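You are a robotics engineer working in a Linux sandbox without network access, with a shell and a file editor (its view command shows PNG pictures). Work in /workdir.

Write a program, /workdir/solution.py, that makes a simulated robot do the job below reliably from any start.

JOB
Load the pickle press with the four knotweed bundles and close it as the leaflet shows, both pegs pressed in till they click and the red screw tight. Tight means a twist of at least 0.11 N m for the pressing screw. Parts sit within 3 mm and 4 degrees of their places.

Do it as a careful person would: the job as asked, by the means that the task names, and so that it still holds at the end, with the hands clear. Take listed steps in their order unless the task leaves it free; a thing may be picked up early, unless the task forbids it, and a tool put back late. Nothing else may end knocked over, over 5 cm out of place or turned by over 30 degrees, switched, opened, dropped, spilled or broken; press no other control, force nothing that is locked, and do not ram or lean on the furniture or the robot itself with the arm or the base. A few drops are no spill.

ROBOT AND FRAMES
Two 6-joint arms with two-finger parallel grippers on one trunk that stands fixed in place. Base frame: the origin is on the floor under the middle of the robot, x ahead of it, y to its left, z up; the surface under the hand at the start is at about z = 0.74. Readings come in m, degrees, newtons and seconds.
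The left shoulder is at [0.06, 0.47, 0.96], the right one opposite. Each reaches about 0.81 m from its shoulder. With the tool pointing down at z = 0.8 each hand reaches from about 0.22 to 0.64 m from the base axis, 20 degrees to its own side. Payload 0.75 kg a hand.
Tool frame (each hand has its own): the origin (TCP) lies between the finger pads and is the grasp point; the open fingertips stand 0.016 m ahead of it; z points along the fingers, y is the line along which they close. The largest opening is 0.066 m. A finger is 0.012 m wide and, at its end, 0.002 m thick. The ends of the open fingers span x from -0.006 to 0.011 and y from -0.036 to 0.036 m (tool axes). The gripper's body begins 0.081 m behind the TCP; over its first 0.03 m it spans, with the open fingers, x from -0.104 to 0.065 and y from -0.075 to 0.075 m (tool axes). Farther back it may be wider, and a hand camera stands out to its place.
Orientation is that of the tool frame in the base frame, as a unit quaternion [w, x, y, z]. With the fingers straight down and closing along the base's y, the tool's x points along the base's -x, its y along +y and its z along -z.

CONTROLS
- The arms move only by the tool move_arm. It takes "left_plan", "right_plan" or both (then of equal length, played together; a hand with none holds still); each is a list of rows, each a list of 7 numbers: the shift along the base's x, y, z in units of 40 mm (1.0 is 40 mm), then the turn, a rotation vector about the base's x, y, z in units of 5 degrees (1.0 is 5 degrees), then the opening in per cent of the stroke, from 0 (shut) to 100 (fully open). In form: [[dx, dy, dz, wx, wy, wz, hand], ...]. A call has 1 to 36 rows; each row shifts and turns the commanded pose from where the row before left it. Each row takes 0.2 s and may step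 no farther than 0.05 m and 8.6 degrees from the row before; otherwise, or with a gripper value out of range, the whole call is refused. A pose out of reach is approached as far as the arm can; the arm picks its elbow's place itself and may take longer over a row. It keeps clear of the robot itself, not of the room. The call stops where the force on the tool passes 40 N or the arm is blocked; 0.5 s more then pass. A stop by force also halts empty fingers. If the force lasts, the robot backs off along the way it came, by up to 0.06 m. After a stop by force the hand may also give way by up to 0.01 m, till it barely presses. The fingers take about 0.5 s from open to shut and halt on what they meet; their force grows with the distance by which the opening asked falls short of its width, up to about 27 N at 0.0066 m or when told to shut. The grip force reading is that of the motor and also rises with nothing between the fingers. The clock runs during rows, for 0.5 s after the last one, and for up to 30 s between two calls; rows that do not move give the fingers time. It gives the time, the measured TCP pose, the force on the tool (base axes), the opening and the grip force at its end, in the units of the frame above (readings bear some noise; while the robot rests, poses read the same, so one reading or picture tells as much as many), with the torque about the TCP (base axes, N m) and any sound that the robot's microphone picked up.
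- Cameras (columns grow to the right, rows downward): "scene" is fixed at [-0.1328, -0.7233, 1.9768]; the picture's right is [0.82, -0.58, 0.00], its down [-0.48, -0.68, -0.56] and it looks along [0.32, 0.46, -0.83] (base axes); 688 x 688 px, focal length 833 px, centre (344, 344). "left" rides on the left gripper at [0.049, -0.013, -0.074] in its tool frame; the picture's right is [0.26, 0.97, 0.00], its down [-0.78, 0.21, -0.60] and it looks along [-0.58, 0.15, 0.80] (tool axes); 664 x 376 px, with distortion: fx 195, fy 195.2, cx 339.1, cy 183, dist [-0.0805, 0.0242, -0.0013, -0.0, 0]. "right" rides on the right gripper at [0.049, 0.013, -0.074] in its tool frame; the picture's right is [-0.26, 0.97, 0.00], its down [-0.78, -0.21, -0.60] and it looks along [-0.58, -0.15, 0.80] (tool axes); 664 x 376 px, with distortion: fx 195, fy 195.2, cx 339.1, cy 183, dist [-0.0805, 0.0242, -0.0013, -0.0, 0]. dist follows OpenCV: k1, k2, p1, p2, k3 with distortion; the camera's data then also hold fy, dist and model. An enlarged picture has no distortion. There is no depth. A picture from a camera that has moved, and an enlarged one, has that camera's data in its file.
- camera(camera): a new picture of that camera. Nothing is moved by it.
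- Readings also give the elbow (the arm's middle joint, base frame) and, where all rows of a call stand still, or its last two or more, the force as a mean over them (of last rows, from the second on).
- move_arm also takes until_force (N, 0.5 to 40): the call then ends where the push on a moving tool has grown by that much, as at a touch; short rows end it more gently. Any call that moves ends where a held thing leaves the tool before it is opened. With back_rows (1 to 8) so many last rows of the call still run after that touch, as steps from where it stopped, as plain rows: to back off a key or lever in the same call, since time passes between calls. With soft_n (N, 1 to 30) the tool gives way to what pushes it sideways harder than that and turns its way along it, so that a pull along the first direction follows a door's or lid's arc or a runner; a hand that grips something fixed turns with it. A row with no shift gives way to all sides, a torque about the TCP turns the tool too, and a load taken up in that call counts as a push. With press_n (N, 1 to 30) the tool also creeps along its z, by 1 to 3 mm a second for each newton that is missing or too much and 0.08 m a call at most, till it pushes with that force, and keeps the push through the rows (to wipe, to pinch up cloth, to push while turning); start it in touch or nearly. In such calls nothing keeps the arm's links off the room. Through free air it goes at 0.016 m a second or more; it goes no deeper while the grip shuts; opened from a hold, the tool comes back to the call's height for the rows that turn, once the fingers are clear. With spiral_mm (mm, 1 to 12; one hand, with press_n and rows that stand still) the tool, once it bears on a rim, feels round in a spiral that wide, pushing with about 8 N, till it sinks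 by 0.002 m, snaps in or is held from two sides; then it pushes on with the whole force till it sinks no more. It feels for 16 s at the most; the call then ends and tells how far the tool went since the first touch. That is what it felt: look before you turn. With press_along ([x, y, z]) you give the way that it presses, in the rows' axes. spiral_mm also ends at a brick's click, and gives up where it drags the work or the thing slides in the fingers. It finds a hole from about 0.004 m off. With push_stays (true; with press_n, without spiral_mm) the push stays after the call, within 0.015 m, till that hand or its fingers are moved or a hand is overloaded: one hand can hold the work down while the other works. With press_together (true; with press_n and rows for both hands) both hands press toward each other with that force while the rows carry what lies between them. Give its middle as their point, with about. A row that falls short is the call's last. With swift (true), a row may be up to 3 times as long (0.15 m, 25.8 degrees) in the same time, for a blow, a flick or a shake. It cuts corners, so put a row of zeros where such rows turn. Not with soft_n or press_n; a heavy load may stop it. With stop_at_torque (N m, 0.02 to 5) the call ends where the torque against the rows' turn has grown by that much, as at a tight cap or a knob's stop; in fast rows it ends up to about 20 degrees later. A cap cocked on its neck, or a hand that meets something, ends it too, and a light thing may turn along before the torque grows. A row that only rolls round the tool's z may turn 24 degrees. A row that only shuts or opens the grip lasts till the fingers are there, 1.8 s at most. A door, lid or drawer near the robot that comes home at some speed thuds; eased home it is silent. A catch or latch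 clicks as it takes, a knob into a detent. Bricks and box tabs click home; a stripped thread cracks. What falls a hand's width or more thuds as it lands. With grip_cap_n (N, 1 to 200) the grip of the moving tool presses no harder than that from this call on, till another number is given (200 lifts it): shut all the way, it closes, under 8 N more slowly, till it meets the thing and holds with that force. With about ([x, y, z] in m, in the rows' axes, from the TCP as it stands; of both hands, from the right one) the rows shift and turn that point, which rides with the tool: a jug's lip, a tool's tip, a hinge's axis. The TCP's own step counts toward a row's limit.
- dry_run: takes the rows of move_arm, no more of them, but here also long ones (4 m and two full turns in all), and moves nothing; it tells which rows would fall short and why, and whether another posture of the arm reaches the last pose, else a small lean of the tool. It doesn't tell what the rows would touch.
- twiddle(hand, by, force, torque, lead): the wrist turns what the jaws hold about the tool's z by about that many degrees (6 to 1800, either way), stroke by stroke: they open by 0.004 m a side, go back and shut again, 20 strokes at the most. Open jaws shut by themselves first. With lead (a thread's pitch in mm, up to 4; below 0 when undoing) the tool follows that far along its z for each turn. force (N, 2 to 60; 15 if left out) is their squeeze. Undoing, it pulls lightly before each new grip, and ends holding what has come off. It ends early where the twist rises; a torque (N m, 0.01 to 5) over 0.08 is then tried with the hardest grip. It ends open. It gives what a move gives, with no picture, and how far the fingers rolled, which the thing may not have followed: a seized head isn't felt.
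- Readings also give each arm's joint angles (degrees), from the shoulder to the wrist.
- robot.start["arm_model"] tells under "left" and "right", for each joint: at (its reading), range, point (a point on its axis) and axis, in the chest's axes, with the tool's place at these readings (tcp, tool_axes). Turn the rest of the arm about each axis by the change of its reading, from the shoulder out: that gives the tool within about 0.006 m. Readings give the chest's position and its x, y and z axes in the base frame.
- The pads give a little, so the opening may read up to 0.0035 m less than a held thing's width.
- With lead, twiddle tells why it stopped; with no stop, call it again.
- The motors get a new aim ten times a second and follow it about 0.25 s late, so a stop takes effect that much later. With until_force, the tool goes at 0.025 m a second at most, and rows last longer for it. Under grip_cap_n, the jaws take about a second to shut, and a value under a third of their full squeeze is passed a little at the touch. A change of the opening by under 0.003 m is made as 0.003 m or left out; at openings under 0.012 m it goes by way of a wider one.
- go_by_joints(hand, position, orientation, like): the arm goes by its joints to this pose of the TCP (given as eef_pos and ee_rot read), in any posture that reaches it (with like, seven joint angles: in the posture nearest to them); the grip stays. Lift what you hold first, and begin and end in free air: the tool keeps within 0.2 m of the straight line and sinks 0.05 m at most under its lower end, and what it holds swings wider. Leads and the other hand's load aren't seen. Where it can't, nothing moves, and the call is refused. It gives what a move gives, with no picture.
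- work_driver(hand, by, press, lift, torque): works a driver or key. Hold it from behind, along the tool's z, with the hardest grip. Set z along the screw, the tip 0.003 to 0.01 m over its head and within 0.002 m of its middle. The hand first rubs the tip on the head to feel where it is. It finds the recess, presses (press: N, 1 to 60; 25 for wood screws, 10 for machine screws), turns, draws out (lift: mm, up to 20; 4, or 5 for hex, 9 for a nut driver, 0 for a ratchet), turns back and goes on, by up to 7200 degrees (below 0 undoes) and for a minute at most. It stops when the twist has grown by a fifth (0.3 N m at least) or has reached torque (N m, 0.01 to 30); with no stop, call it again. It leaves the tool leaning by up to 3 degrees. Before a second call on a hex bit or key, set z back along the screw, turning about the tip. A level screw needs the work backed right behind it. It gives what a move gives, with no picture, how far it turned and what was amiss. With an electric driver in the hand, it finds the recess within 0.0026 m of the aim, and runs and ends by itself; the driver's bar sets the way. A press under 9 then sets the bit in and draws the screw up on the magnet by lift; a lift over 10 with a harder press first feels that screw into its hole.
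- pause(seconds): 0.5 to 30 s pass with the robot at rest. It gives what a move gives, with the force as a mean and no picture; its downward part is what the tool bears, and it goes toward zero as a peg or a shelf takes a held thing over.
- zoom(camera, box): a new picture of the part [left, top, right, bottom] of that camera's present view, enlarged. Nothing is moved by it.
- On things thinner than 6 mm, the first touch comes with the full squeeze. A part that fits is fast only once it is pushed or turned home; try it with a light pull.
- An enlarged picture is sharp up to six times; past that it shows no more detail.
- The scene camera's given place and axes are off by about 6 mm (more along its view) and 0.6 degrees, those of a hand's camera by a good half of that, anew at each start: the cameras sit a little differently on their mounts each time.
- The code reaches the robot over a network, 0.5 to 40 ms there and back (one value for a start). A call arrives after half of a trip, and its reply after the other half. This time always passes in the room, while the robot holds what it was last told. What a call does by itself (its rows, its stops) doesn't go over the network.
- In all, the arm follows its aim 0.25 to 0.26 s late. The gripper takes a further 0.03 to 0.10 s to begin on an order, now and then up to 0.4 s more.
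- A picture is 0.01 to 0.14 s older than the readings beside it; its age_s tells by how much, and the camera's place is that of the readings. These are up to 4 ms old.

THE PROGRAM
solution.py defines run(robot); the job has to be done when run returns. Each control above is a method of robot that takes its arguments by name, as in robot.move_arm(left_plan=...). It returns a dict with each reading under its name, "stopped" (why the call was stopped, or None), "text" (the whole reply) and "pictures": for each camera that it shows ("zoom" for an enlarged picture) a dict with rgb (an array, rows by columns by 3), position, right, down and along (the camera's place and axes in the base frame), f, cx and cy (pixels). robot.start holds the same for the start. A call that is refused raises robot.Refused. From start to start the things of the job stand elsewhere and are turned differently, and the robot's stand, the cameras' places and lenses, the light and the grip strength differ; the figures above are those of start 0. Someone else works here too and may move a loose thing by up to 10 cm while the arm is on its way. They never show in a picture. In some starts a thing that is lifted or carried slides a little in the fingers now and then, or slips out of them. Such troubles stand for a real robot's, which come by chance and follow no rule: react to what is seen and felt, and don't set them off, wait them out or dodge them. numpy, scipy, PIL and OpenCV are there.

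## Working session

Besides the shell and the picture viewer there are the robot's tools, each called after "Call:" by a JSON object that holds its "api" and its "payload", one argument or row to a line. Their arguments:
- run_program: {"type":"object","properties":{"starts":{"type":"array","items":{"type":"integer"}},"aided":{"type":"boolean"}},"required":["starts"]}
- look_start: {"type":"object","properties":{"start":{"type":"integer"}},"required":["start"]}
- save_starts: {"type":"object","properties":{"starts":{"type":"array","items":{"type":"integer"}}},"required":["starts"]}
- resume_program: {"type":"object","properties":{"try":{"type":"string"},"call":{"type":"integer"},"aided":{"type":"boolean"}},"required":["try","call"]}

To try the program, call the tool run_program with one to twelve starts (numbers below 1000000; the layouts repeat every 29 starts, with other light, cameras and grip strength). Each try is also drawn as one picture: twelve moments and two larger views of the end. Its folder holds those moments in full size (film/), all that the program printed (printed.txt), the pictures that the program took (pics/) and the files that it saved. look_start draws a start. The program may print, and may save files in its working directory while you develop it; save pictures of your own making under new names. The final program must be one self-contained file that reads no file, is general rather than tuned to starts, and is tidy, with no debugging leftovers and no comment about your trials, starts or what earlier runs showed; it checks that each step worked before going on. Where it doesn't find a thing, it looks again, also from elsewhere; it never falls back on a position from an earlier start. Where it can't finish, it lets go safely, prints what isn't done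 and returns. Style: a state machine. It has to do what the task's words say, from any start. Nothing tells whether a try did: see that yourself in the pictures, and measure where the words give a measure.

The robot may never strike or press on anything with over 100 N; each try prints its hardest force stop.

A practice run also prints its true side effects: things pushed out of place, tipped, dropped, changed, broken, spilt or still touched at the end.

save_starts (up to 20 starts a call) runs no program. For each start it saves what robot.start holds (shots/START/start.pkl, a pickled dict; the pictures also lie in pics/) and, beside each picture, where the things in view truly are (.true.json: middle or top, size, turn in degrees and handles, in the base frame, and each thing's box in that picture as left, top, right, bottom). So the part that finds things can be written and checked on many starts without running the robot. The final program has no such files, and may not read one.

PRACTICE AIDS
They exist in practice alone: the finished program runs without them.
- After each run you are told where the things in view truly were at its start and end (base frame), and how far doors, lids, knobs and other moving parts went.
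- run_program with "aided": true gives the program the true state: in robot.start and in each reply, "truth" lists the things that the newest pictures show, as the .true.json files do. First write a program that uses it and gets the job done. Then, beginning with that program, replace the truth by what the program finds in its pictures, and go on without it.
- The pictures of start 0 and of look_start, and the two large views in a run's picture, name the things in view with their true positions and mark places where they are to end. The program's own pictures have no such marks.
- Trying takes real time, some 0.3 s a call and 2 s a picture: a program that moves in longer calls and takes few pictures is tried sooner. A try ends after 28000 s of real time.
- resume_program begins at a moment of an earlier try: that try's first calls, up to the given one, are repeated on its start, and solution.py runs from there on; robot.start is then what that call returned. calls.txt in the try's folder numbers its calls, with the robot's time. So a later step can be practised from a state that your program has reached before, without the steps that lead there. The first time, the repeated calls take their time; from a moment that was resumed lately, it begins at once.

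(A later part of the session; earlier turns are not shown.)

```bash
cd /workdir && cat src/a_geometry.py && cat dev/eng0.py && cat dev/lib0.py && cat dev/lag.py | head -60
```

```text
import cv2
import numpy as np
from scipy.spatial.transform import Rotation

MM = 0.001
UP = np.array([0.0, 0.0, 1.0])


# ---------------------------------------------------------------- poses

def unit(v):
    v = np.asarray(v, float)
    return v / max(np.linalg.norm(v), 1e-12)


def turn(vector):
    """Rotation matrix of a rotation vector in radians."""
    return cv2.Rodrigues(np.asarray(vector, float).reshape(3, 1))[0]


def about(axis, degrees):
    return turn(unit(axis) * np.radians(degrees))


def turn_vector(rot):
    return Rotation.from_matrix(rot).as_rotvec()


def pose(rot=None, at=(0.0, 0.0, 0.0)):
    out = np.eye(4)
    if rot is not None:
        out[:3, :3] = rot
    out[:3, 3] = at
    return out


def shift(x=0.0, y=0.0, z=0.0):
    return pose(at=(x, y, z))


def moved(t, by):
    return pose(t[:3, :3], t[:3, 3] + by)


def inverse(t):
    return pose(t[:3, :3].T, -t[:3, :3].T @ t[:3, 3])


def apply(t, points):
    return np.asarray(points, float) @ t[:3, :3].T + t[:3, 3]


def flat_pose(x, y, z, yaw):
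    return pose(about(UP, yaw), (x, y, z))


def yaw_of(t):
    return np.degrees(np.arctan2(t[1, 0], t[0, 0]))


def angle_between(a, b):
    return np.degrees(np.arccos(np.clip(unit(a) @ unit(b), -1.0, 1.0)))


def align(a, b):
    """The smallest rotation that takes direction a to direction b."""
    return about(np.cross(a, b) + 1e-12, angle_between(a, b))


def gap(a, b):
    """Distance (m) and angle (degrees) between two poses."""
    return (np.linalg.norm(a[:3, 3] - b[:3, 3]),
            np.degrees(np.linalg.norm(turn_vector(a[:3, :3] @ b[:3, :3].T))))


def blend(a, b, share):
    rot = turn(share * turn_vector(b[:3, :3] @ a[:3, :3].T)) @ a[:3, :3]
    return pose(rot, a[:3, 3] + share * (b[:3, 3] - a[:3, 3]))


def wrap(degrees, period=360.0):
    return (degrees + period / 2) % period - period / 2
import sys; sys.path.insert(0,'/workdir/src')
from a_geometry import *
def box(x0,x1,y0,y1,z0,z1):
    return np.array([[x,y,z] for x in(x0,x1) for y in(y0,y1) for z in(z0,z1)],float)*MM
def disc(r,z,x=0,y=0,n=36):
    a=np.arange(n)*2*np.pi/n
    return np.stack([x+r*np.cos(a),y+r*np.sin(a),np.full(n,z)],1)*MM
def rod(r,z0,z1,x=0,y=0,n=36): return np.vstack([disc(r,z0,x,y,n),disc(r,z1,x,y,n)])
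class Shape:
    def __init__(s,tone,solids,holes=()):
        s.tone=tone; s.solids=solids; s.holes=holes
TONES=dict(white=(1/3,1/3,1/3),dark=(-1/3,-1/3,-1/3),green=(-1,1,0),red=(.5,-.5,0),stalk=(.1,.7,-.8),wood=(0.7,-0.5,-0.7))
class View:
    def __init__(s,pic,cam=None):
        s.rgb=pic['rgb']; s.f=pic['f']; s.c=np.array([pic['cx'],pic['cy']])-.5
        s.pose=pose(np.stack([pic['right'],pic['down'],pic['along']],1),pic['position']) if cam is None else cam
        u,_,v=np.linalg.svd(s.pose[:3,:3]); s.pose[:3,:3]=u@v
        s.h,s.w=s.rgb.shape[:2]
        s.log=np.log(cv2.GaussianBlur(s.rgb.astype(np.float32),(0,0),0.8)+12)
        s.tones={}; s.hidden=np.zeros((s.h,s.w),np.uint8)
    def tone(s,n):
        if n not in s.tones: s.tones[n]=s.log@np.float32(TONES[n])
        return s.tones[n]
    def pix(s,P): return P[...,:2]/np.maximum(P[...,2:],1e-4)*s.f+s.c
    def project(s,X): return s.pix(apply(inverse(s.pose),X))
    def hull(s,P):
        """P: camera frame vertices -> hull vertices (camera frame)"""
        near=0.008
        if P[:,2].min()<near:
            a,b=P[P[:,2]>=near],P[P[:,2]<near]
            if not len(a): return None
            t=((a[:,None,2]-near)/(a[:,None,2]-b[None,:,2]))[...,None]
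            P=np.vstack([a,(a[:,None]+t*(b[None]-a[:,None])).reshape(-1,3)])
        return P[cv2.convexHull(s.pix(P).astype(np.float32),returnPoints=False)[:,0]]
    def paint(s,mask,H):
        cv2.fillConvexPoly(mask,np.round(np.clip(s.pix(H),-1e5,1e5)*8).astype(np.int32),1,shift=3)
    def hide(s,solids,T,grow=3):
        m=np.zeros_like(s.hidden); C=inverse(s.pose)@T
        for v in solids:
            H=s.hull(apply(C,v))
            if H is not None: s.paint(m,H)
        s.hidden|=cv2.dilate(m,np.ones((2*grow+1,)*2,np.uint8))
    def along(s,H,spacing):
        uv=s.pix(H); nx=np.roll(uv,-1,0); d=nx-uv; L=np.linalg.norm(d,axis=1)+1e-9
        cum=np.concatenate([[0],np.cumsum(L)])
        at=np.arange(spacing/2,cum[-1],max(spacing,cum[-1]/4000)); i=np.searchsorted(cum,at,'right')-1
        t=(at-cum[i])/L[i]; H2=np.roll(H,-1,0)
        t3=t*H[i,2]/(t*H[i,2]+(1-t)*H2[i,2])
        P=H[i]+t3[:,None]*(H2[i]-H[i]); n=np.stack([d[:,1],-d[:,0]],1)/L[:,None]
        if ((uv+d/2-uv.mean(0))*n).sum()<0: n=-n
        return P,n[i]
    def outline(s,shape,T,spacing=4):
        C=inverse(s.pose)@T
        hulls=[H for H in (s.hull(apply(C,v)) for v in shape.solids) if H is not None]
        own=np.zeros_like(s.hidden)
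        for H in hulls: s.paint(own,H)
        out=[]
        todo=[(H,0) for H in hulls]
        for v in shape.holes:
            P=apply(C,v)
            if C[:3,2]@unit(P.mean(0))<-0.25 and P[:,2].min()>0.01: todo.append((s.hull(P),1))
        for H,hole in todo:
            P,n=s.along(H,spacing); uv=s.pix(P)
            if hole: n=-n
            ok=(uv>4).all(1)&(uv<[s.w-5,s.h-5]).all(1); P,n,uv=P[ok],n[ok],uv[ok]
            i=np.round(uv).astype(int); o=np.round(uv+2.5*n).astype(int)
            ok=s.hidden[i[:,1],i[:,0]]==0
            if not hole: ok&=own[o[:,1],o[:,0]]==0
            out.append(np.column_stack([P[ok],n[ok],np.full(ok.sum(),hole)]))
        A=np.vstack(out) if out else np.zeros((0,6))
        return A[:,:3],A[:,3:5],A[:,5]>0
    def edges(s,shape,P,n,hole,reach):
        """offset of best edge along n, strength"""
        uv=s.pix(P); R=int(np.ceil(reach))+2; k=np.arange(-R,R+1,dtype=np.float32)
        t=np.stack([-n[:,1],n[:,0]],1); prof=0
        for side in(-1,0,1):
            g=(uv[:,None]+k[None,:,None]*n[:,None]+side*t[:,None]).astype(np.float32)
            p=cv2.remap(s.tone(shape.tone),g[...,0],g[...,1],cv2.INTER_LINEAR,borderMode=cv2.BORDER_REPLICATE)
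            if hole.any(): p[hole]=cv2.remap(s.tone('white'),g[hole,:,0],g[hole,:,1],cv2.INTER_LINEAR,borderMode=cv2.BORDER_REPLICATE)
            prof=prof+p/3
        hid=cv2.remap(s.hidden,g[...,0],g[...,1],cv2.INTER_NEAREST)[:,1:-1]>0
        G=(prof[:,:-2]-prof[:,2:]); k=k[1:-1]
        peak=(G[:,1:-1]>=G[:,:-2])&(G[:,1:-1]>G[:,2:])&~hid[:,1:-1]
        sc=np.where(peak,np.sqrt(np.clip(G[:,1:-1],0,0.3))*np.exp(-.5*(k[1:-1]/(0.8*reach+1))**2),0)
        j=sc.argmax(1)+1; r=np.arange(len(j)); a,b,c=G[r,j-1],G[r,j],G[r,j+1]
        off=k[j]+np.clip(.5*(a-c)/np.minimum(a-2*b+c,-1e-9),-.5,.5)
        return off,np.where(sc.max(1)>0,b,0)
    def jac(s,P,n):
        """d(normal offset)/d(camera-frame point)"""
        z=P[:,2:]; return s.f/z*np.column_stack([n,-(n*P[:,:2]).sum(1)/z[:,0]])
def fit(items,sig=(.02,.1),reaches=(12,8,5,3,2,2),spacing=4):
    """items: (view, shape, T); one common rigid motion D (about the centre of the first T) of all the things"""
    D=np.eye(4); c=items[0][2][:3,3].copy(); W0=np.diag(1/np.r_[[sig[0]]*3,[sig[1]]*3]**2); tot=np.zeros(6)
    for reach in reaches:
        J=[];r=[];w=[]
        for v,sh,T in items:
            P,n,hole=v.outline(sh,D@T,spacing)
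            if not len(P): continue
            off,st=v.edges(sh,P,n,hole,reach)
            g=v.jac(P,n)@v.pose[:3,:3].T; X=apply(v.pose,P)-c
            J.append(np.column_stack([g,np.cross(X,g)])); r.append(off); w.append(np.clip(st/0.12,0,1)*(st>0.03))
        if not J: return D,0,0,None
        J,r,w=np.vstack(J),np.concatenate(r),np.concatenate(w); x=np.zeros(6)
        for sc in(reach,reach/2,reach/3,reach/4,reach/4):
            ww=w/(1+((r-J@x)/max(sc,.5))**2)**2/4
            Hs=J.T@(J*ww[:,None])+W0; x=np.linalg.solve(Hs,J.T@(ww*r)-W0@tot)
        tot+=x; Rm=turn(x[3:]); D=pose(Rm,c+x[:3]-Rm@c)@D; c=c+x[:3]
    e=r-J@x; good=(w>0.3)&(abs(e)<1.2)
    return D,good.mean(),np.sqrt((e[good]**2).mean()) if good.any() else 9,np.linalg.inv(Hs)
def slide(items,span):
    """best common image shift; returns pixel shift"""
    v=items[0][0]; acc=np.zeros((v.h,v.w),np.float32); S=0
    for v,sh,T in items:
        P,n,hole=v.outline(sh,T,8); P,n=P[~hole],n[~hole]
        F=cv2.GaussianBlur(v.tone(sh.tone),(0,0),2); gx,gy=cv2.Sobel(F,-1,1,0)/2,cv2.Sobel(F,-1,0,1)/2
        gx[v.hidden>0]=0; gy[v.hidden>0]=0
        m=np.hypot(gx,gy)+.08; gx,gy=np.pad(gx/m,span),np.pad(gy/m,span)
        for (x,y),(a,b) in zip(np.round(v.pix(P)).astype(int),n):
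            S=S+np.maximum(-(a*gx[y:y+2*span+1,x:x+2*span+1]+b*gy[y:y+2*span+1,x:x+2*span+1]),0)**3
    if np.isscalar(S): return np.zeros(2),0
    y,x=np.unravel_index(S.argmax(),S.shape); return np.array([x-span,y-span],float),S.max()
def draw(v,items,im=None,col=(0,0,255)):
    im=v.rgb[...,::-1].copy() if im is None else im
    for sh,T in items:
        P,n,hole=v.outline(sh,T,3)
        for x,y in np.round(v.pix(P)).astype(int): im[y,x]=col
    return im
def tub(rim=4,lug=14,hole=4.85,lw=16,w=4):
    z=66-rim
    return Shape('white',[box(-84,84,54-w,54,z,66),box(-84,84,-54,w-54,z,66),box(84-w,84,-54,54,z,66),box(-84,w-84,-54,54,z,66),box(84,108,-lw,lw,66-lug,66),box(-108,-84,-lw,lw,66-lug,66)],[disc(hole,66,x) for x in(-96,96)])
def grid(z0=2,z1=6,sx=2,p=8.35,a=13,b=19,c=42):
    return Shape('white',[box(-78,78,-48,48,z0,z1),box(-6,6,-20,20,z1,26)])
def plate(t=5,r=14,hx=78,hy=48): return Shape('white',[box(-hx,hx,-hy,hy,0,t),rod(r,t,21)])
def lid(z0=5,z1=11,r=19,hole=5.25,bh=8.5): return Shape('green',[box(-84,84,-54,54,z0,z1),box(-108,108,-16,16,z0,z1),rod(r,z1,27)],[disc(hole,z1,x) for x in(-96,96)]+[disc(bh,27)])
def peg(r=10,h=15,rs=4.5,L=31): return Shape('white',[rod(r,L-h,L),rod(rs,0,L-h)])
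def screw(rs=8,h=18,r=13,wt=6,w0=1,w1=1): return Shape('red',[rod(rs,0,49-h),rod(r,49-h,49),box(-28,28,-wt,wt,49-h+w0,49-w1)])
def board(x,y): return Shape('wood',[box(-x,x,-y,y,0,8)])
def truth_pose(t):
    R=about(UP,t['yaw'])
    if t['tilt']>45 and 'bundle' not in t['name']: R=R@about([1,0,0],t['tilt'])
    return pose(R,np.array(t['centre'])-R[:,2]*t['size'][2]/2)
def finger(w,side,grow=0):
    pts=[]
    for s,x0,x1,t in((0,-4.5,7.5,2),(62,-22,30,20),(80,-26,30,22),(110,-20,22,22)):
        pts+=[[x,side*(w*500+y),16-s] for x in(x0-grow,x1+grow) for y in(-grow,t+grow)]
    return np.array(pts,float)*MM
def q2R(q): return Rotation.from_quat([q[1],q[2],q[3],q[0]]).as_matrix()
def tool_of(e,h): return pose(q2R(e['read'][h+'_ee_rot']),e['read'][h+'_eef_pos'])
def mount(h):
    s=1 if h=='left' else -1
    z=unit([-.049,s*.013,.074-.0]); z=unit([-.58,s*.15,.80]); x=unit([s*.26,.97,0]); x=unit(x-z*(x@z))
    return pose(np.stack([x,np.cross(z,x),z],1),[.049,-s*.013,-.074])
SHAPES={'tub':tub(5,13.5,4.75),'grid':grid(3,6.5),'plate':plate(4.5),'lid':lid(5.4,11,19,5.1,8.3),'press board':board(160,115),'bundle board':board(125,110)}
import numpy as np, pickle, cv2, time
from scipy.spatial.transform import Rotation as Rot
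def q2R(q): return Rot.from_quat([q[1],q[2],q[3],q[0]]).as_matrix()
def rv(v): return Rot.from_rotvec(v).as_matrix()
def logR(R): return Rot.from_matrix(R).as_rotvec()
def Rz(d): return rv([0,0,np.radians(d)])
def Ry(d): return rv([0,np.radians(d),0])
def Rx(d): return rv([np.radians(d),0,0])
DOWN=np.diag([-1.,1,-1])
class Bot:
    def __init__(s,robot):
        s.r=robot; s.last=robot.start; s.cmd={}; s.grip={}; s.log=[]; s.truth=robot.start.get('truth')
        for h in('left','right'):
            s.cmd[h]=s.pose(h); s.grip[h]=min(100,robot.start[h+'_width']/0.066*100)
    def pose(s,h): return np.array(s.last[h+'_eef_pos']), q2R(s.last[h+'_ee_rot'])
    def take(s,r):
        if 'left_eef_pos' in r: s.last=r
        if r.get('truth'): s.truth=r['truth']
        return r
    def go(s,h,p=None,R=None,g=None,step=0.03,ang=6,hold=0,**kw):
        p0,R0=s.cmd[h]
        p=p0 if p is None else np.array(p,float); R=R0 if R is None else R
        if g is not None: s.grip[h]=g
        d=p-p0; w=logR(R@R0.T)
        n=int(max(1,np.ceil(np.linalg.norm(d)/step),np.ceil(np.degrees(np.linalg.norm(w))/ang)))
        rows=[[*(d/n/0.04),*(np.degrees(w)/n/5),s.grip[h]]]*n+[[0]*6+[s.grip[h]]]*hold
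        rows=[[float(x) for x in r] for r in rows]
        for i in range(0,len(rows),36):
            r=s.take(s.r.move_arm(**{h+'_plan':rows[i:i+36]},**kw))
            if r['stopped']:
                print('stopped',h,r['stopped']); s.cmd[h]=s.pose(h); return r
        s.cmd[h]=(p,R)
        return r
    def pic(s,cam,box=None,tag=''):
        if box is not None: box=np.clip(box,0,[688]*4 if cam=='scene' else [664,376,664,376])
        r=s.r.camera(camera=cam) if box is None else s.r.zoom(camera=cam,box=[int(round(b)) for b in box])
        s.take(r)
        p=dict(r['pictures'][cam if box is None else 'zoom'])
        s.log.append(dict(cam=cam,tag=tag,pic=p,read={k:v for k,v in s.last.items() if k not in('pictures','text','truth')},truth=r.get('truth'),cmd=dict(s.cmd)))
        return p
    def save(s): pickle.dump(s.log,open('log.pkl','wb'))
def proj(p,X):
    X=np.atleast_2d(X)-p['position']; z=X@p['along']
    return np.stack([p['cx']+p['f']*(X@p['right'])/z,p['cy']+p['f']*(X@p['down'])/z],1)
def T(truth,name,i=0): return [t for t in truth if name in t['name'] and ('board' in name or 'board' not in t['name'])][i]
SH={'left':np.array([.06,.47,.96]),'right':np.array([.06,-.47,.96])}
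def ik(h,p,R):
    w=p-0.2*R[:,2]-SH[h]; d=np.linalg.norm(w); az=np.arctan2(w[1],w[0])
    if d>0.59 or d<0.2: return None
    L1,L2=.306,.3; el=np.arcsin(w[2]/d); pf=el-np.arccos((d*d+L2*L2-L1*L1)/(2*d*L2))
    F=rv([0,0,az])@rv([0,-pf,0]); z=F.T@R[:,2]; x=F.T@R[:,0]
    q5=np.arccos(z[0]); q4=np.arctan2(z[1],-z[2])
    G=rv([q4,0,0])@rv([0,q5,0]); x=G.T@x
    q6=np.arctan2(x[1],-x[2])
    return np.degrees([az,pf,q4,q5,q6])
import sys; sys.path.insert(0,'/workdir/dev')
from eng0 import *
import pickle
np.set_printoptions(precision=2,suppress=True,linewidth=170)
SH={'left':np.array([.06,.47,.96]),'right':np.array([.06,-.47,.96])}
def ik(h,T):
    p,R=T[:3,3],T[:3,:3]
    w=p-0.1997*R[:,2]-SH[h]; d=np.linalg.norm(w); az=np.arctan2(w[1],w[0])
    L1,L2=.3059,.3; el=np.arcsin(w[2]/d); pf=el-np.arccos((d*d+L2*L2-L1*L1)/(2*d*L2)); pu=el+np.arccos((d*d-L2*L2+L1*L1)/(2*d*L1))
    F=turn([0,0,az])@turn([0,-pf,0]); z=F.T@R[:,2]; x=F.T@R[:,0]
    q5=np.arccos(z[0]); q4=np.arctan2(z[1],-z[2])
    G=turn([q4,0,0])@turn([0,q5,0]); x=G.T@x
    q6=np.arctan2(x[1],-x[2])
    return np.degrees([az,pu,pu-pf,q4,q5,q6])
if __name__=='__main__':
  for run in ('009_start4','009_start15','009_start18'):
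    O=pickle.load(open(f'dev/e_{run}.pkl','rb'))
    for h in('left','right'):
        oo=[o for o in O if o['h']==h]
        C=np.array([ik(h,pose(o['cmd'][1],o['cmd'][0])) for o in oo]); M=np.array([ik(h,o['read']) for o in oo]); lag=C-M; d=np.diff(C,axis=0)[:39]; l=lag[1:40]
        print(run,h,'up',np.array([np.median(l[d[:,j]>2,j]) for j in range(6)]),'dn',np.array([np.median(l[d[:,j]<-2,j]) for j in range(6)]),'sd',np.array([np.std(l[d[:,j]>2,j]) for j in range(6)]))
  for k in range(40,64): print(C[k]-C[40],lag[k])
```

```bash
cd /workdir && cat dev/fingerfit.py && cat dev/mont.py && cat solution.py && ls runs/010_start14 runs/010_start14/pics && python3 - <<'E'
import json
print(json.dumps(json.load(open('start0/pics/000_scene.json'))))
import glob
print(glob.glob('shots/0/**',recursive=True))
for t in json.load(open(glob.glob('shots/0/pics/*scene*.true.json')[0]))['things'] if isinstance(json.load(open(glob.glob('shots/0/pics/*scene*.true.json')[0])),dict) else json.load(open(glob.glob('shots/0/pics/*scene*.true.json')[0])): print(t)
E
```

```text
import sys; sys.path.insert(0,'/workdir/dev')
from eng0 import *
import pickle
from mont import mont
np.set_printoptions(precision=2,suppress=True,linewidth=170)
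TONES['dark']=(-1/3,-1/3,-1/3)
def fshape(w,x0=-4.5,x1=7.5,t0=2,a0=.25,a1=.35,ts=.28,y0=0,ys=0):
    S=[]
    for side in(1,-1):
        pts=[]
        for s in(0,60):
            pts+=[[x,side*(w*500+y),16-s] for x in(x0-a0*s,x1+a1*s) for y in(y0+ys*s,y0+t0+ts*s)]
        S.append(np.array(pts)*MM)
    return Shape('dark',S)
def undist(p):
    K=np.array([[p['f'],0,p['cx']-.5],[0,p['fy'],p['cy']-.5],[0,0,1]]); f=400; K2=np.array([[f,0,331.5],[0,f,187.5],[0,0,1]])
    m=cv2.initUndistortRectifyMap(K,np.array(p['dist']),None,K2,(664,376),cv2.CV_32FC1)
    return dict(p,rgb=cv2.remap(p['rgb'],*m,cv2.INTER_CUBIC),f=f,cx=332,cy=188)
cams=[]
for run in ('009_start4','009_start15','009_start18'):
    L=pickle.load(open(f'runs/{run}/log.pkl','rb'))
    for h in('left','right'):
        es=[e for e in L if e['tag']=='fingers' and e['cam']==h][1::2]
        cams.append(dict(h=h,obs=[(View(e['pic'],mount(h)),e['read'][h+'_width']) for e in es],D=np.eye(4)))
        M=inverse(tool_of(es[0],h))@View(es[0]['pic']).pose; print(h,M[:3,3]*1000,M[:3,2]*100,M[:3,0]*100,[w for _,w in cams[-1]['obs']])
for s in range(40):
    d=pickle.load(open(f'shots/{s}/start.pkl','rb'))
    for h in('left','right'): cams.append(dict(h=h,obs=[(View(undist(d['pictures'][h]),mount(h)),.066)],D=np.eye(4)))
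par=dict(x0=-3.5,x1=8.5,t0=1.5,a0=.28,a1=.28,ts=.3,y0=-.5,ys=0.05); step=dict(x0=.2,x1=.2,t0=.2,a0=.005,a1=.005,ts=.005,y0=.2,ys=.005)
def samples(v,w,D,p,sp=4):
    sh=fshape(w,**p); P,n,hole=v.outline(sh,D,sp); X=apply(inverse(D)@v.pose,P); ok=X[:,2]>-.012
    return sh,P[ok],n[ok],hole[ok]
for c in cams:
    v,w=c['obs'][0]; sh=fshape(w,**par); best=None
    F=cv2.GaussianBlur(v.tone('dark'),(0,0),2); gx,gy=cv2.Sobel(F,-1,1,0)/2,cv2.Sobel(F,-1,0,1)/2; m=np.hypot(gx,gy)+.08; gx/=m; gy/=m
    _,P,n,_=samples(v,w,np.eye(4),par,8); g=np.arange(-10,10.1,1)*MM; d=np.stack(np.meshgrid(g,g,g),-1).reshape(-1,3)
    uv=np.round(v.pix(P[None]+d[:,None])).astype(int); uv=np.clip(uv,0,[v.w-1,v.h-1])
    S=(np.maximum(-(gx[uv[...,1],uv[...,0]]*n[:,0]+gy[uv[...,1],uv[...,0]]*n[:,1]),0)**3).sum(1)
    c['D']=shift(*(v.pose[:3,:3]@d[S.argmax()])); c['x']=np.r_[c['D'][:3,3],0,0,0]
for it,reach in enumerate((14,14,12,12,10,10,8,8,6,6,5,4,3,3,2,2)):
    n=len(par); N=n+6*len(cams); H=np.zeros((N,N)); b=np.zeros(N)
    for i,c in enumerate(cams):
        idx=np.r_[np.arange(n),n+6*i+np.arange(6)]; qs=[]
        for v,w in c['obs']:
            sh,P,nn,hole=samples(v,w,c['D'],par); off,st=v.edges(sh,P,nn,hole,reach); uv=v.pix(P); J=np.zeros((len(P),n+6))
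            for j,k in enumerate(par):
                _,P2,n2,_=samples(v,w,c['D'],{**par,k:par[k]+step[k]},2); uv2=v.pix(P2)
                d=np.linalg.norm(uv[:,None]-uv2[None],axis=2)+9*(nn@n2.T<.95); m=d.argmin(1); J[:,j]=((uv2[m]-uv)*nn).sum(1)*(d.min(1)<4)
            g=v.jac(P,nn)@v.pose[:3,:3].T; X=apply(v.pose,P)-v.pose[:3,3]; J[:,n:]=np.column_stack([g,np.cross(X,g)])
            ww=np.clip(st/.12,0,1)/(1+(off/max(reach/2,1))**2)**2/8
            H[np.ix_(idx,idx)]+=J.T@(J*ww[:,None]); b[idx]+=J.T@(ww*off); qs.append(np.mean((abs(off)<1.2)&(st>.04)))
        W0=1/np.r_[[.0035]*3,[.006]*3]**2; k=idx[n:]; H[k,k]+=W0; b[k]-=W0*c['x']; c['q']=np.mean(qs)
    H[np.arange(n),np.arange(n)]+=.02; x=np.linalg.solve(H,b)
    for j,k in enumerate(par): par[k]+=x[j]*step[k]
    for i,c in enumerate(cams):
        c['x']+=x[n+6*i:n+6*i+6]; R=turn(c['x'][3:]); o=mount(c['h'])[:3,3]; c['D']=pose(R,o+c['x'][:3]-R@o)
print({k:round(float(v),3) for k,v in par.items()})
X=np.array([c['x'] for c in cams])*np.r_[[1000]*3,[57.3]*3]; q=np.array([c['q'] for c in cams]); print(q, X[:6], X[q>.7].mean(0),X[q>.7].std(0))
mont([draw(v,[(fshape(w,**par),cams[i]["D"])])[90:270,110:560] for i in(0,3) for v,w in cams[i]["obs"][:3]],2,2)
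import sys, cv2, numpy as np
def mont(files, cols, scale=1.0, out='dev/m.png', labels=None):
    ims=[]
    for i,f in enumerate(files):
        im=cv2.imread(f) if isinstance(f,str) else f.copy()
        if scale!=1: im=cv2.resize(im,None,fx=scale,fy=scale,interpolation=cv2.INTER_AREA if scale<1 else cv2.INTER_CUBIC)
        if labels: cv2.putText(im,str(labels[i]),(4,16),cv2.FONT_HERSHEY_SIMPLEX,0.55,(0,255,255),2)
        ims.append(im)
    h=max(i.shape[0] for i in ims); w=max(i.shape[1] for i in ims)
    rows=(len(ims)+cols-1)//cols
    M=np.zeros((rows*h,cols*w,3),np.uint8)
    for i,im in enumerate(ims):
        r,c=divmod(i,cols); M[r*h:r*h+im.shape[0],c*w:c*w+im.shape[1]]=im
    cv2.imwrite(out,M)
if __name__=='__main__':
    import os
    fs=sys.argv[3:]
    mont(fs,int(sys.argv[1]),float(sys.argv[2]),labels=[os.path.basename(f)[:-4] for f in fs])
import sys; sys.path.insert(0,'/workdir/dev')
from lib0 import *
def run(robot):
    b=Bot(robot); tr=b.truth
    t=T(tr,'leaflet'); c=np.array(t['centre'])
    b.go('right',[0.15,-0.30,1.0],DOWN)
    b.go('left',[c[0]-.17,c[1]-0.02,0.97],Ry(-15)@DOWN,hold=2)
    p=b.pic('left',[0,0,664,376]); 
    for X,s in ((c+[0.0,-.05,.04],58),(c+[-.075,.1,-.095],58),(c+[0,0,.0],150)):
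        u=proj(dict(p,f=195,cx=339,cy=183),X)[0]; b.pic('left',[u[0]-s,u[1]-s*.56,u[0]+s,u[1]+s*.56])
    b.save()
runs/010_start14:
calls.txt
film
film.png
log.pkl
pics
printed.txt
solution.py

runs/010_start14/pics:
000_left.json
000_left.png
000_right.json
000_right.png
000_scene.json
000_scene.png
004_zoom.json
004_zoom.png
005_zoom.json
005_zoom.png
006_zoom.json
006_zoom.png
007_zoom.json
007_zoom.png
{"position": [-0.1328, -0.7233, 1.9768], "right": [0.8165, -0.5774, 0.0], "down": [-0.4783, -0.6764, -0.5601], "along": [0.3234, 0.4573, -0.8284], "f": 832.6, "cx": 344.0, "cy": 344.0, "age_s": 0.09}
['shots/0/', 'shots/0/start.pkl', 'shots/0/pics', 'shots/0/pics/000_scene.png', 'shots/0/pics/000_left.json', 'shots/0/pics/000_left.png', 'shots/0/pics/000_scene.json', 'shots/0/pics/000_scene.true.json', 'shots/0/pics/000_right.true.json', 'shots/0/pics/000_right.png', 'shots/0/pics/000_left.true.json', 'shots/0/pics/000_right.json']
{'name': 'pickle press tub', 'centre': [0.45, 0.019, 0.773], 'size': [0.216, 0.108, 0.066], 'yaw': -97.0, 'tilt': 0, 'foot_top_z': [0.74, 0.806], 'box': [321, 230, 419, 323]}
{'name': 'drain grid', 'centre': [0.41, 0.216, 0.761], 'size': [0.156, 0.096, 0.026], 'yaw': 0.0, 'tilt': 0, 'foot_top_z': [0.748, 0.774], 'box': [246, 201, 339, 265]}
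{'name': 'knotweed bundle', 'centre': [0.353, 0.436, 0.754], 'size': [0.03, 0.088, 0.027], 'yaw': 104.0, 'tilt': 0, 'foot_top_z': [0.74, 0.767], 'box': [189, 158, 230, 194]}
{'name': 'knotweed bundle', 'centre': [0.383, 0.343, 0.762], 'size': [0.03, 0.088, 0.027], 'yaw': -2.0, 'tilt': 0, 'foot_top_z': [0.748, 0.775], 'box': [228, 175, 263, 213]}
{'name': 'knotweed bundle', 'centre': [0.437, 0.339, 0.762], 'size': [0.03, 0.088, 0.027], 'yaw': 1.0, 'tilt': 0, 'foot_top_z': [0.748, 0.775], 'box': [252, 166, 288, 203]}
{'name': 'knotweed bundle', 'centre': [0.602, 0.385, 0.754], 'size': [0.03, 0.088, 0.027], 'yaw': -86.0, 'tilt': 0, 'foot_top_z': [0.74, 0.767], 'box': [311, 131, 344, 153]}
{'name': 'pressing plate', 'centre': [0.424, -0.165, 0.758], 'size': [0.156, 0.096, 0.021], 'yaw': 1.0, 'tilt': 0, 'foot_top_z': [0.748, 0.769], 'box': [405, 323, 471, 397]}
{'name': 'pickle press lid', 'centre': [0.394, -0.314, 0.761], 'size': [0.216, 0.108, 0.027], 'yaw': 1.0, 'tilt': 0, 'foot_top_z': [0.748, 0.775], 'box': [404, 383, 522, 485]}
{'name': 'locking peg', 'centre': [0.408, -0.535, 0.75], 'size': [0.02, 0.02, 0.031], 'yaw': -67.0, 'tilt': 90, 'foot_top_z': [0.738, 0.762], 'box': [550, 524, 566, 546]}
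{'name': 'locking peg', 'centre': [0.577, -0.457, 0.75], 'size': [0.02, 0.02, 0.031], 'yaw': 62.0, 'tilt': 90, 'foot_top_z': [0.74, 0.76], 'box': [597, 430, 612, 451]}
{'name': 'pressing screw', 'centre': [0.674, -0.298, 0.753], 'size': [0.056, 0.026, 0.049], 'yaw': 145.0, 'tilt': 90, 'foot_top_z': [0.74, 0.766], 'box': [560, 330, 593, 358]}
{'name': 'knotweed bundle board', 'centre': [0.41, 0.278, 0.744], 'size': [0.25, 0.22, 0.008], 'yaw': -90.0, 'tilt': 0, 'foot_top_z': [0.74, 0.748], 'box': [196, 160, 340, 280]}
{'name': 'pickle press board', 'centre': [0.394, -0.298, 0.754], 'size': [0.32, 0.23, 0.028], 'yaw': -89.0, 'tilt': 0, 'foot_top_z': [0.74, 0.768], 'box': [385, 331, 573, 543]}
{'name': 'pickle press leaflet', 'centre': [0.677, -0.011, 0.873], 'size': [0.42, 0.193, 0.265], 'yaw': -87.0, 'tilt': 0, 'foot_top_z': [0.74, 1.005], 'box': [388, 66, 611, 342]}
```

View /workdir/dev/m.png

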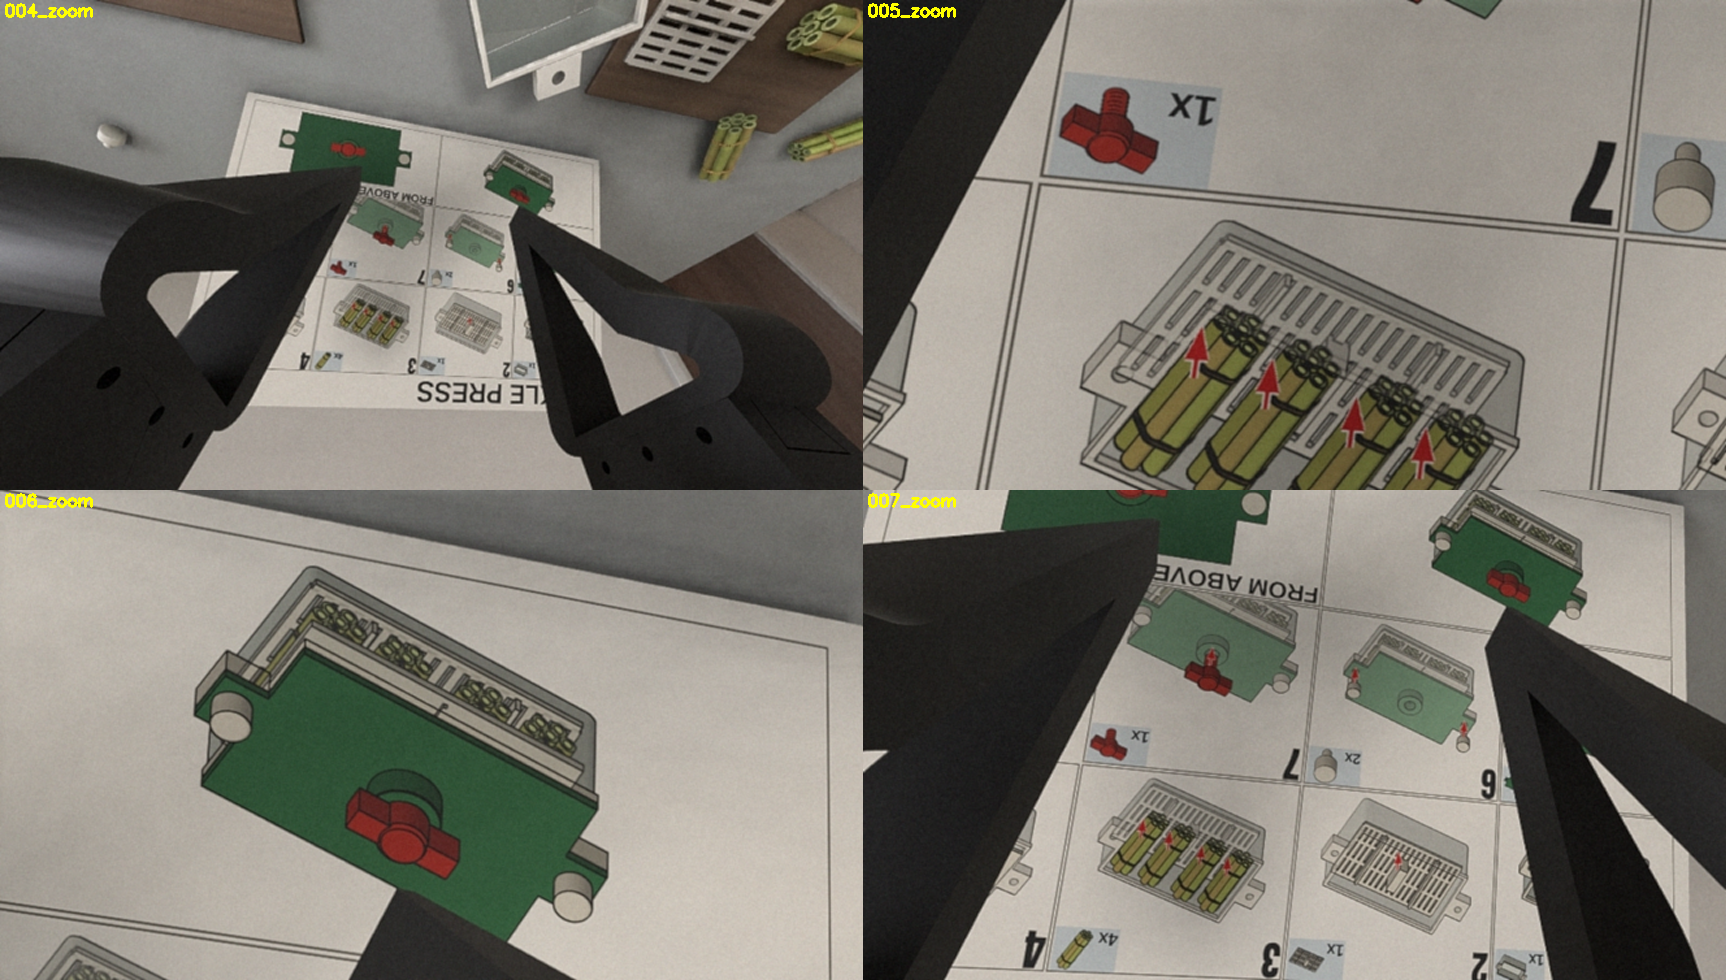

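View /workdir/start0/pics/000_scene.png

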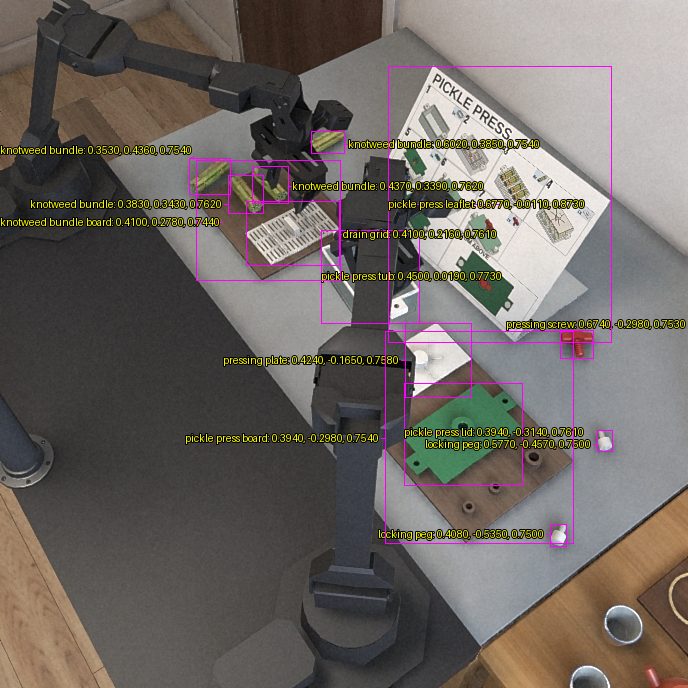

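```bash
cd /workdir
python3 - <<'E'
import json,pickle,numpy as np
def th(s):
    o={}
    for c in('scene','left','right'):
        for t in json.load(open(f'shots/{s}/pics/000_{c}.true.json')): o[(t['name'],tuple(t['centre']))]=t
    return list(o.values())
for s in range(29):
    T=th(s); g=lambda n:[t for t in T if t['name']==n]
    f=lambda n:' '.join('(%.2f %.2f %d)'%(*t['centre'][:2],t['yaw']) for t in g(n))
    print(s,'tub',f('pickle press tub'),'bb',f('knotweed bundle board'),'pb',f('pickle press board'),'lf',f('pickle press leaflet'),'scr',f('pressing screw'),'lid',f('pickle press lid'))
print(set(t['name'] for s in range(40) for t in th(s)))
E
python3 dev/mont.py 4 0.62 shots/{1,2,3,5,6,7,9,10,12,13,16,17}/pics/000_scene.png
```

```text
Traceback (most recent call last):
  File "<stdin>", line 8, in <module>
  File "<stdin>", line 5, in th
TypeError: string indices must be integers, not 'str'
```

View /workdir/dev/m.png

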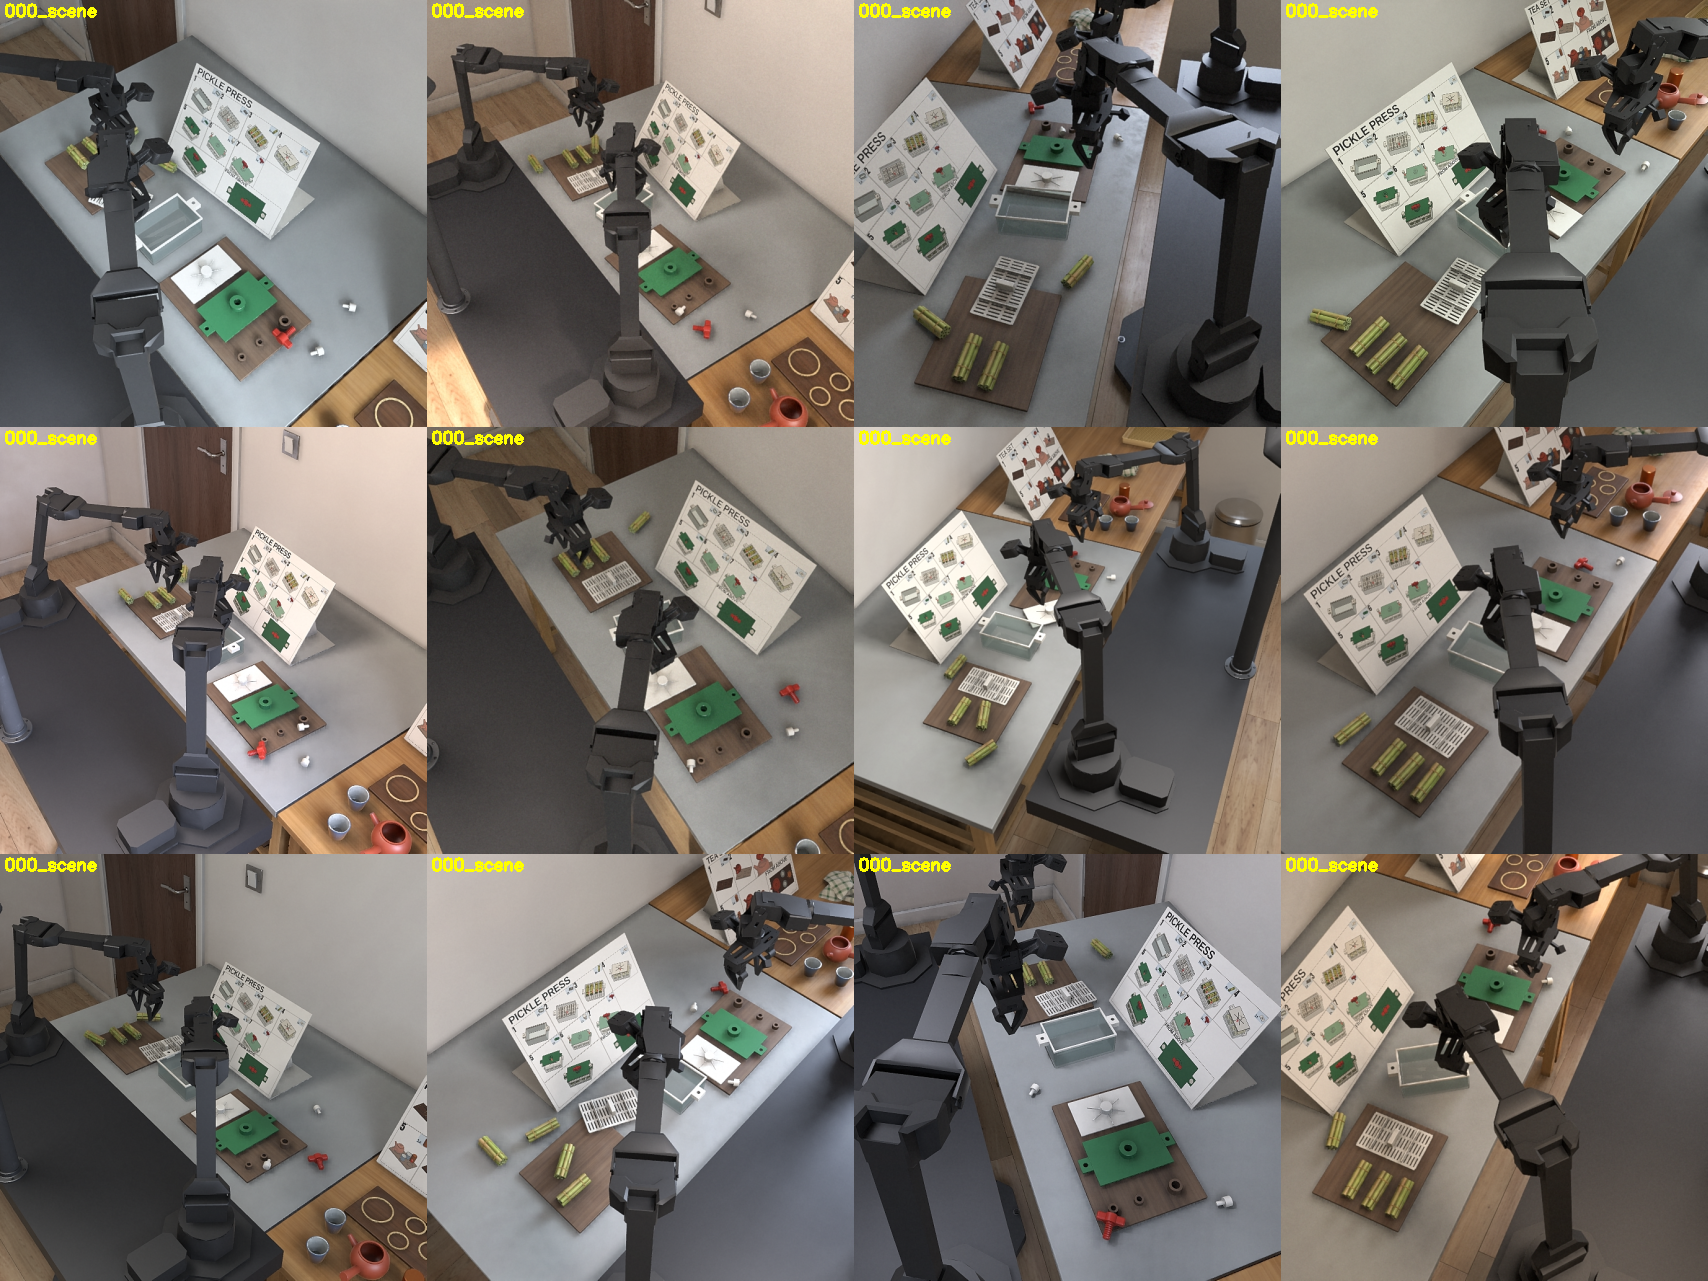

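```bash
cd /workdir && cat > dev/truths.py <<'E'
import json
def th(s):
    o={}
    for c in('scene','left','right'):
        d=json.load(open(f'/workdir/shots/{s}/pics/000_{c}.true.json'))
        if isinstance(d,dict): d=d['things']
        for t in d: o[(t['name'],tuple(t['centre']))]=t
    return list(o.values())
E
python3 - <<'E'
import sys; sys.path.insert(0,'dev')
from truths import th
for s in range(29):
    T=th(s); g=lambda n:[t for t in T if t['name']==n]
    f=lambda n:' '.join('(%.2f %.2f %d)'%(*t['centre'][:2],t['yaw']) for t in g(n))
    print(s,'tub',f('pickle press tub'),'bb',f('knotweed bundle board'),'pb',f('pickle press board'),'lf',f('pickle press leaflet'),'scr',f('pressing screw'),'lid',f('pickle press lid'))
print(set(t['name'] for s in range(40) for t in th(s)))
E
```

```text
0 tub (0.45 0.02 -97) bb (0.41 0.28 -90) pb (0.39 -0.30 -89) lf (0.68 -0.01 -87) scr (0.67 -0.30 145) lid (0.39 -0.31 1)
1 tub (0.40 -0.03 -180) bb (0.39 0.29 -88) pb (0.41 -0.29 -90) lf (0.68 0.01 -84) scr (0.45 -0.44 -88) lid (0.41 -0.31 0)
2 tub (0.41 0.12 -167) bb (0.40 0.38 -93) pb (0.38 -0.17 -84) lf (0.68 0.16 -92) scr (0.34 -0.39 48) lid (0.38 -0.18 6)
3 tub (0.46 0.11 6) bb (0.46 0.43 -90) pb (0.48 -0.14 -88) lf (0.72 0.16 -92) scr (0.60 -0.35 112) lid (0.48 -0.15 2)
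4 tub (0.41 0.07 -143) bb (0.39 0.33 -90) pb (0.39 -0.23 -87) lf (0.68 0.04 -89) scr (0.34 -0.46 33) lid (0.39 -0.25 3)
5 tub (0.49 0.01 -4) bb (0.48 0.33 -87) pb (0.46 -0.23 -93) lf  scr (0.63 -0.38 113) lid (0.46 -0.25 -3)
6 tub (0.49 0.07 -89) bb (0.46 0.33 -90) pb (0.44 -0.23 -93) lf (0.73 0.06 -93) scr (0.31 -0.37 53) lid (0.44 -0.25 -3)
7 tub (0.45 0.05 -12) bb (0.46 0.33 -90) pb (0.44 -0.22 -92) lf  scr (0.67 -0.32 172) lid (0.44 -0.24 -2)
8 tub (0.48 0.03 -10) bb (0.51 0.28 -90) pb (0.50 -0.25 -96) lf  scr (0.61 -0.52 135) lid (0.50 -0.27 -6)
9 tub (0.48 0.07 -179) bb (0.46 0.33 -90) pb (0.45 -0.24 -90) lf  scr (0.49 -0.42 -125) lid (0.45 -0.26 0)
10 tub (0.46 -0.01 -175) bb (0.46 0.28 -92) pb (0.42 -0.27 -86) lf (0.72 0.01 -90) scr (0.41 -0.45 82) lid (0.42 -0.28 4)
11 tub (0.51 0.17 -96) bb (0.48 0.43 -90) pb (0.47 -0.13 -94) lf (0.73 0.19 -88) scr (0.44 -0.31 96) lid (0.47 -0.15 -4)
12 tub (0.42 0.10 -92) bb (0.40 0.38 -91) pb (0.41 -0.19 -91) lf (0.68 0.08 -91) scr (0.50 -0.42 150) lid (0.41 -0.20 -1)
13 tub (0.42 -0.05 2) bb (0.41 0.28 -90) pb (0.40 -0.29 -88) lf (0.68 0.01 -90) scr (0.54 -0.42 -35) lid (0.40 -0.31 2)
14 tub (0.36 0.09 -149) bb (0.36 0.33 -90) pb (0.36 -0.24 -90) lf (0.63 0.06 -91) scr (0.42 -0.44 28) lid (0.36 -0.26 0)
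15 tub (0.39 -0.04 117) bb (0.41 0.23 -90) pb (0.41 -0.34 -90) lf (0.68 -0.02 -91) scr (0.34 -0.57 -7) lid (0.41 -0.36 0)
16 tub (0.47 0.08 1) bb (0.45 0.33 -88) pb (0.46 -0.24 -90) lf  scr (0.36 -0.40 144) lid (0.46 -0.26 0)
17 tub (0.51 0.12 34) bb (0.51 0.38 -90) pb (0.47 -0.18 -87) lf (0.78 0.11 -90) scr (0.58 -0.41 14) lid (0.47 -0.20 3)
18 tub (0.39 -0.03 13) bb (0.41 0.28 -90) pb (0.38 -0.30 -91) lf (0.68 0.05 -92) scr (0.34 -0.46 22) lid (0.38 -0.32 -1)
19 tub (0.48 -0.00 176) bb (0.50 0.28 -88) pb (0.50 -0.27 -90) lf  scr (0.43 -0.43 174) lid (0.50 -0.29 0)
20 tub (0.43 0.07 -170) bb (0.41 0.38 -90) pb (0.41 -0.18 -92) lf (0.68 0.11 -90) scr (0.31 -0.43 44) lid (0.41 -0.20 -2)
21 tub (0.48 0.04 144) bb (0.46 0.33 -87) pb (0.46 -0.24 -90) lf (0.73 0.05 -90) scr (0.43 -0.47 175) lid (0.46 -0.26 0)
22 tub (0.46 0.03 17) bb (0.46 0.33 -90) pb (0.44 -0.24 -90) lf  scr (0.66 -0.35 -123) lid (0.44 -0.26 0)
23 tub (0.43 0.08 32) bb (0.46 0.33 -90) pb (0.44 -0.22 -86) lf  scr (0.41 -0.36 10) lid (0.45 -0.23 4)
24 tub (0.51 0.06 98) bb (0.46 0.33 -90) pb (0.45 -0.25 -91) lf  scr (0.53 -0.44 -163) lid (0.45 -0.27 -1)
25 tub (0.40 0.11 -58) bb (0.41 0.38 -90) pb (0.39 -0.19 -90) lf (0.68 0.09 -93) scr (0.66 -0.28 82) lid (0.39 -0.20 0)
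26 tub (0.40 0.10 1) bb (0.42 0.38 -90) pb (0.39 -0.19 -91) lf (0.68 0.10 -95) scr (0.42 -0.43 -166) lid (0.39 -0.21 -1)
27 tub (0.42 0.11 -95) bb (0.41 0.38 -90) pb (0.38 -0.18 -88) lf (0.68 0.15 -90) scr (0.33 -0.42 119) lid (0.38 -0.20 2)
28 tub (0.47 0.08 177) bb (0.47 0.33 -90) pb (0.46 -0.24 -90) lf  scr (0.32 -0.46 51) lid (0.46 -0.26 0)
{'pickle press leaflet', 'pressing screw', 'pickle press tub', 'drain grid', 'pressing plate', 'pickle press board', 'pickle press lid', 'knotweed bundle', 'locking peg', 'knotweed bundle board'}
```

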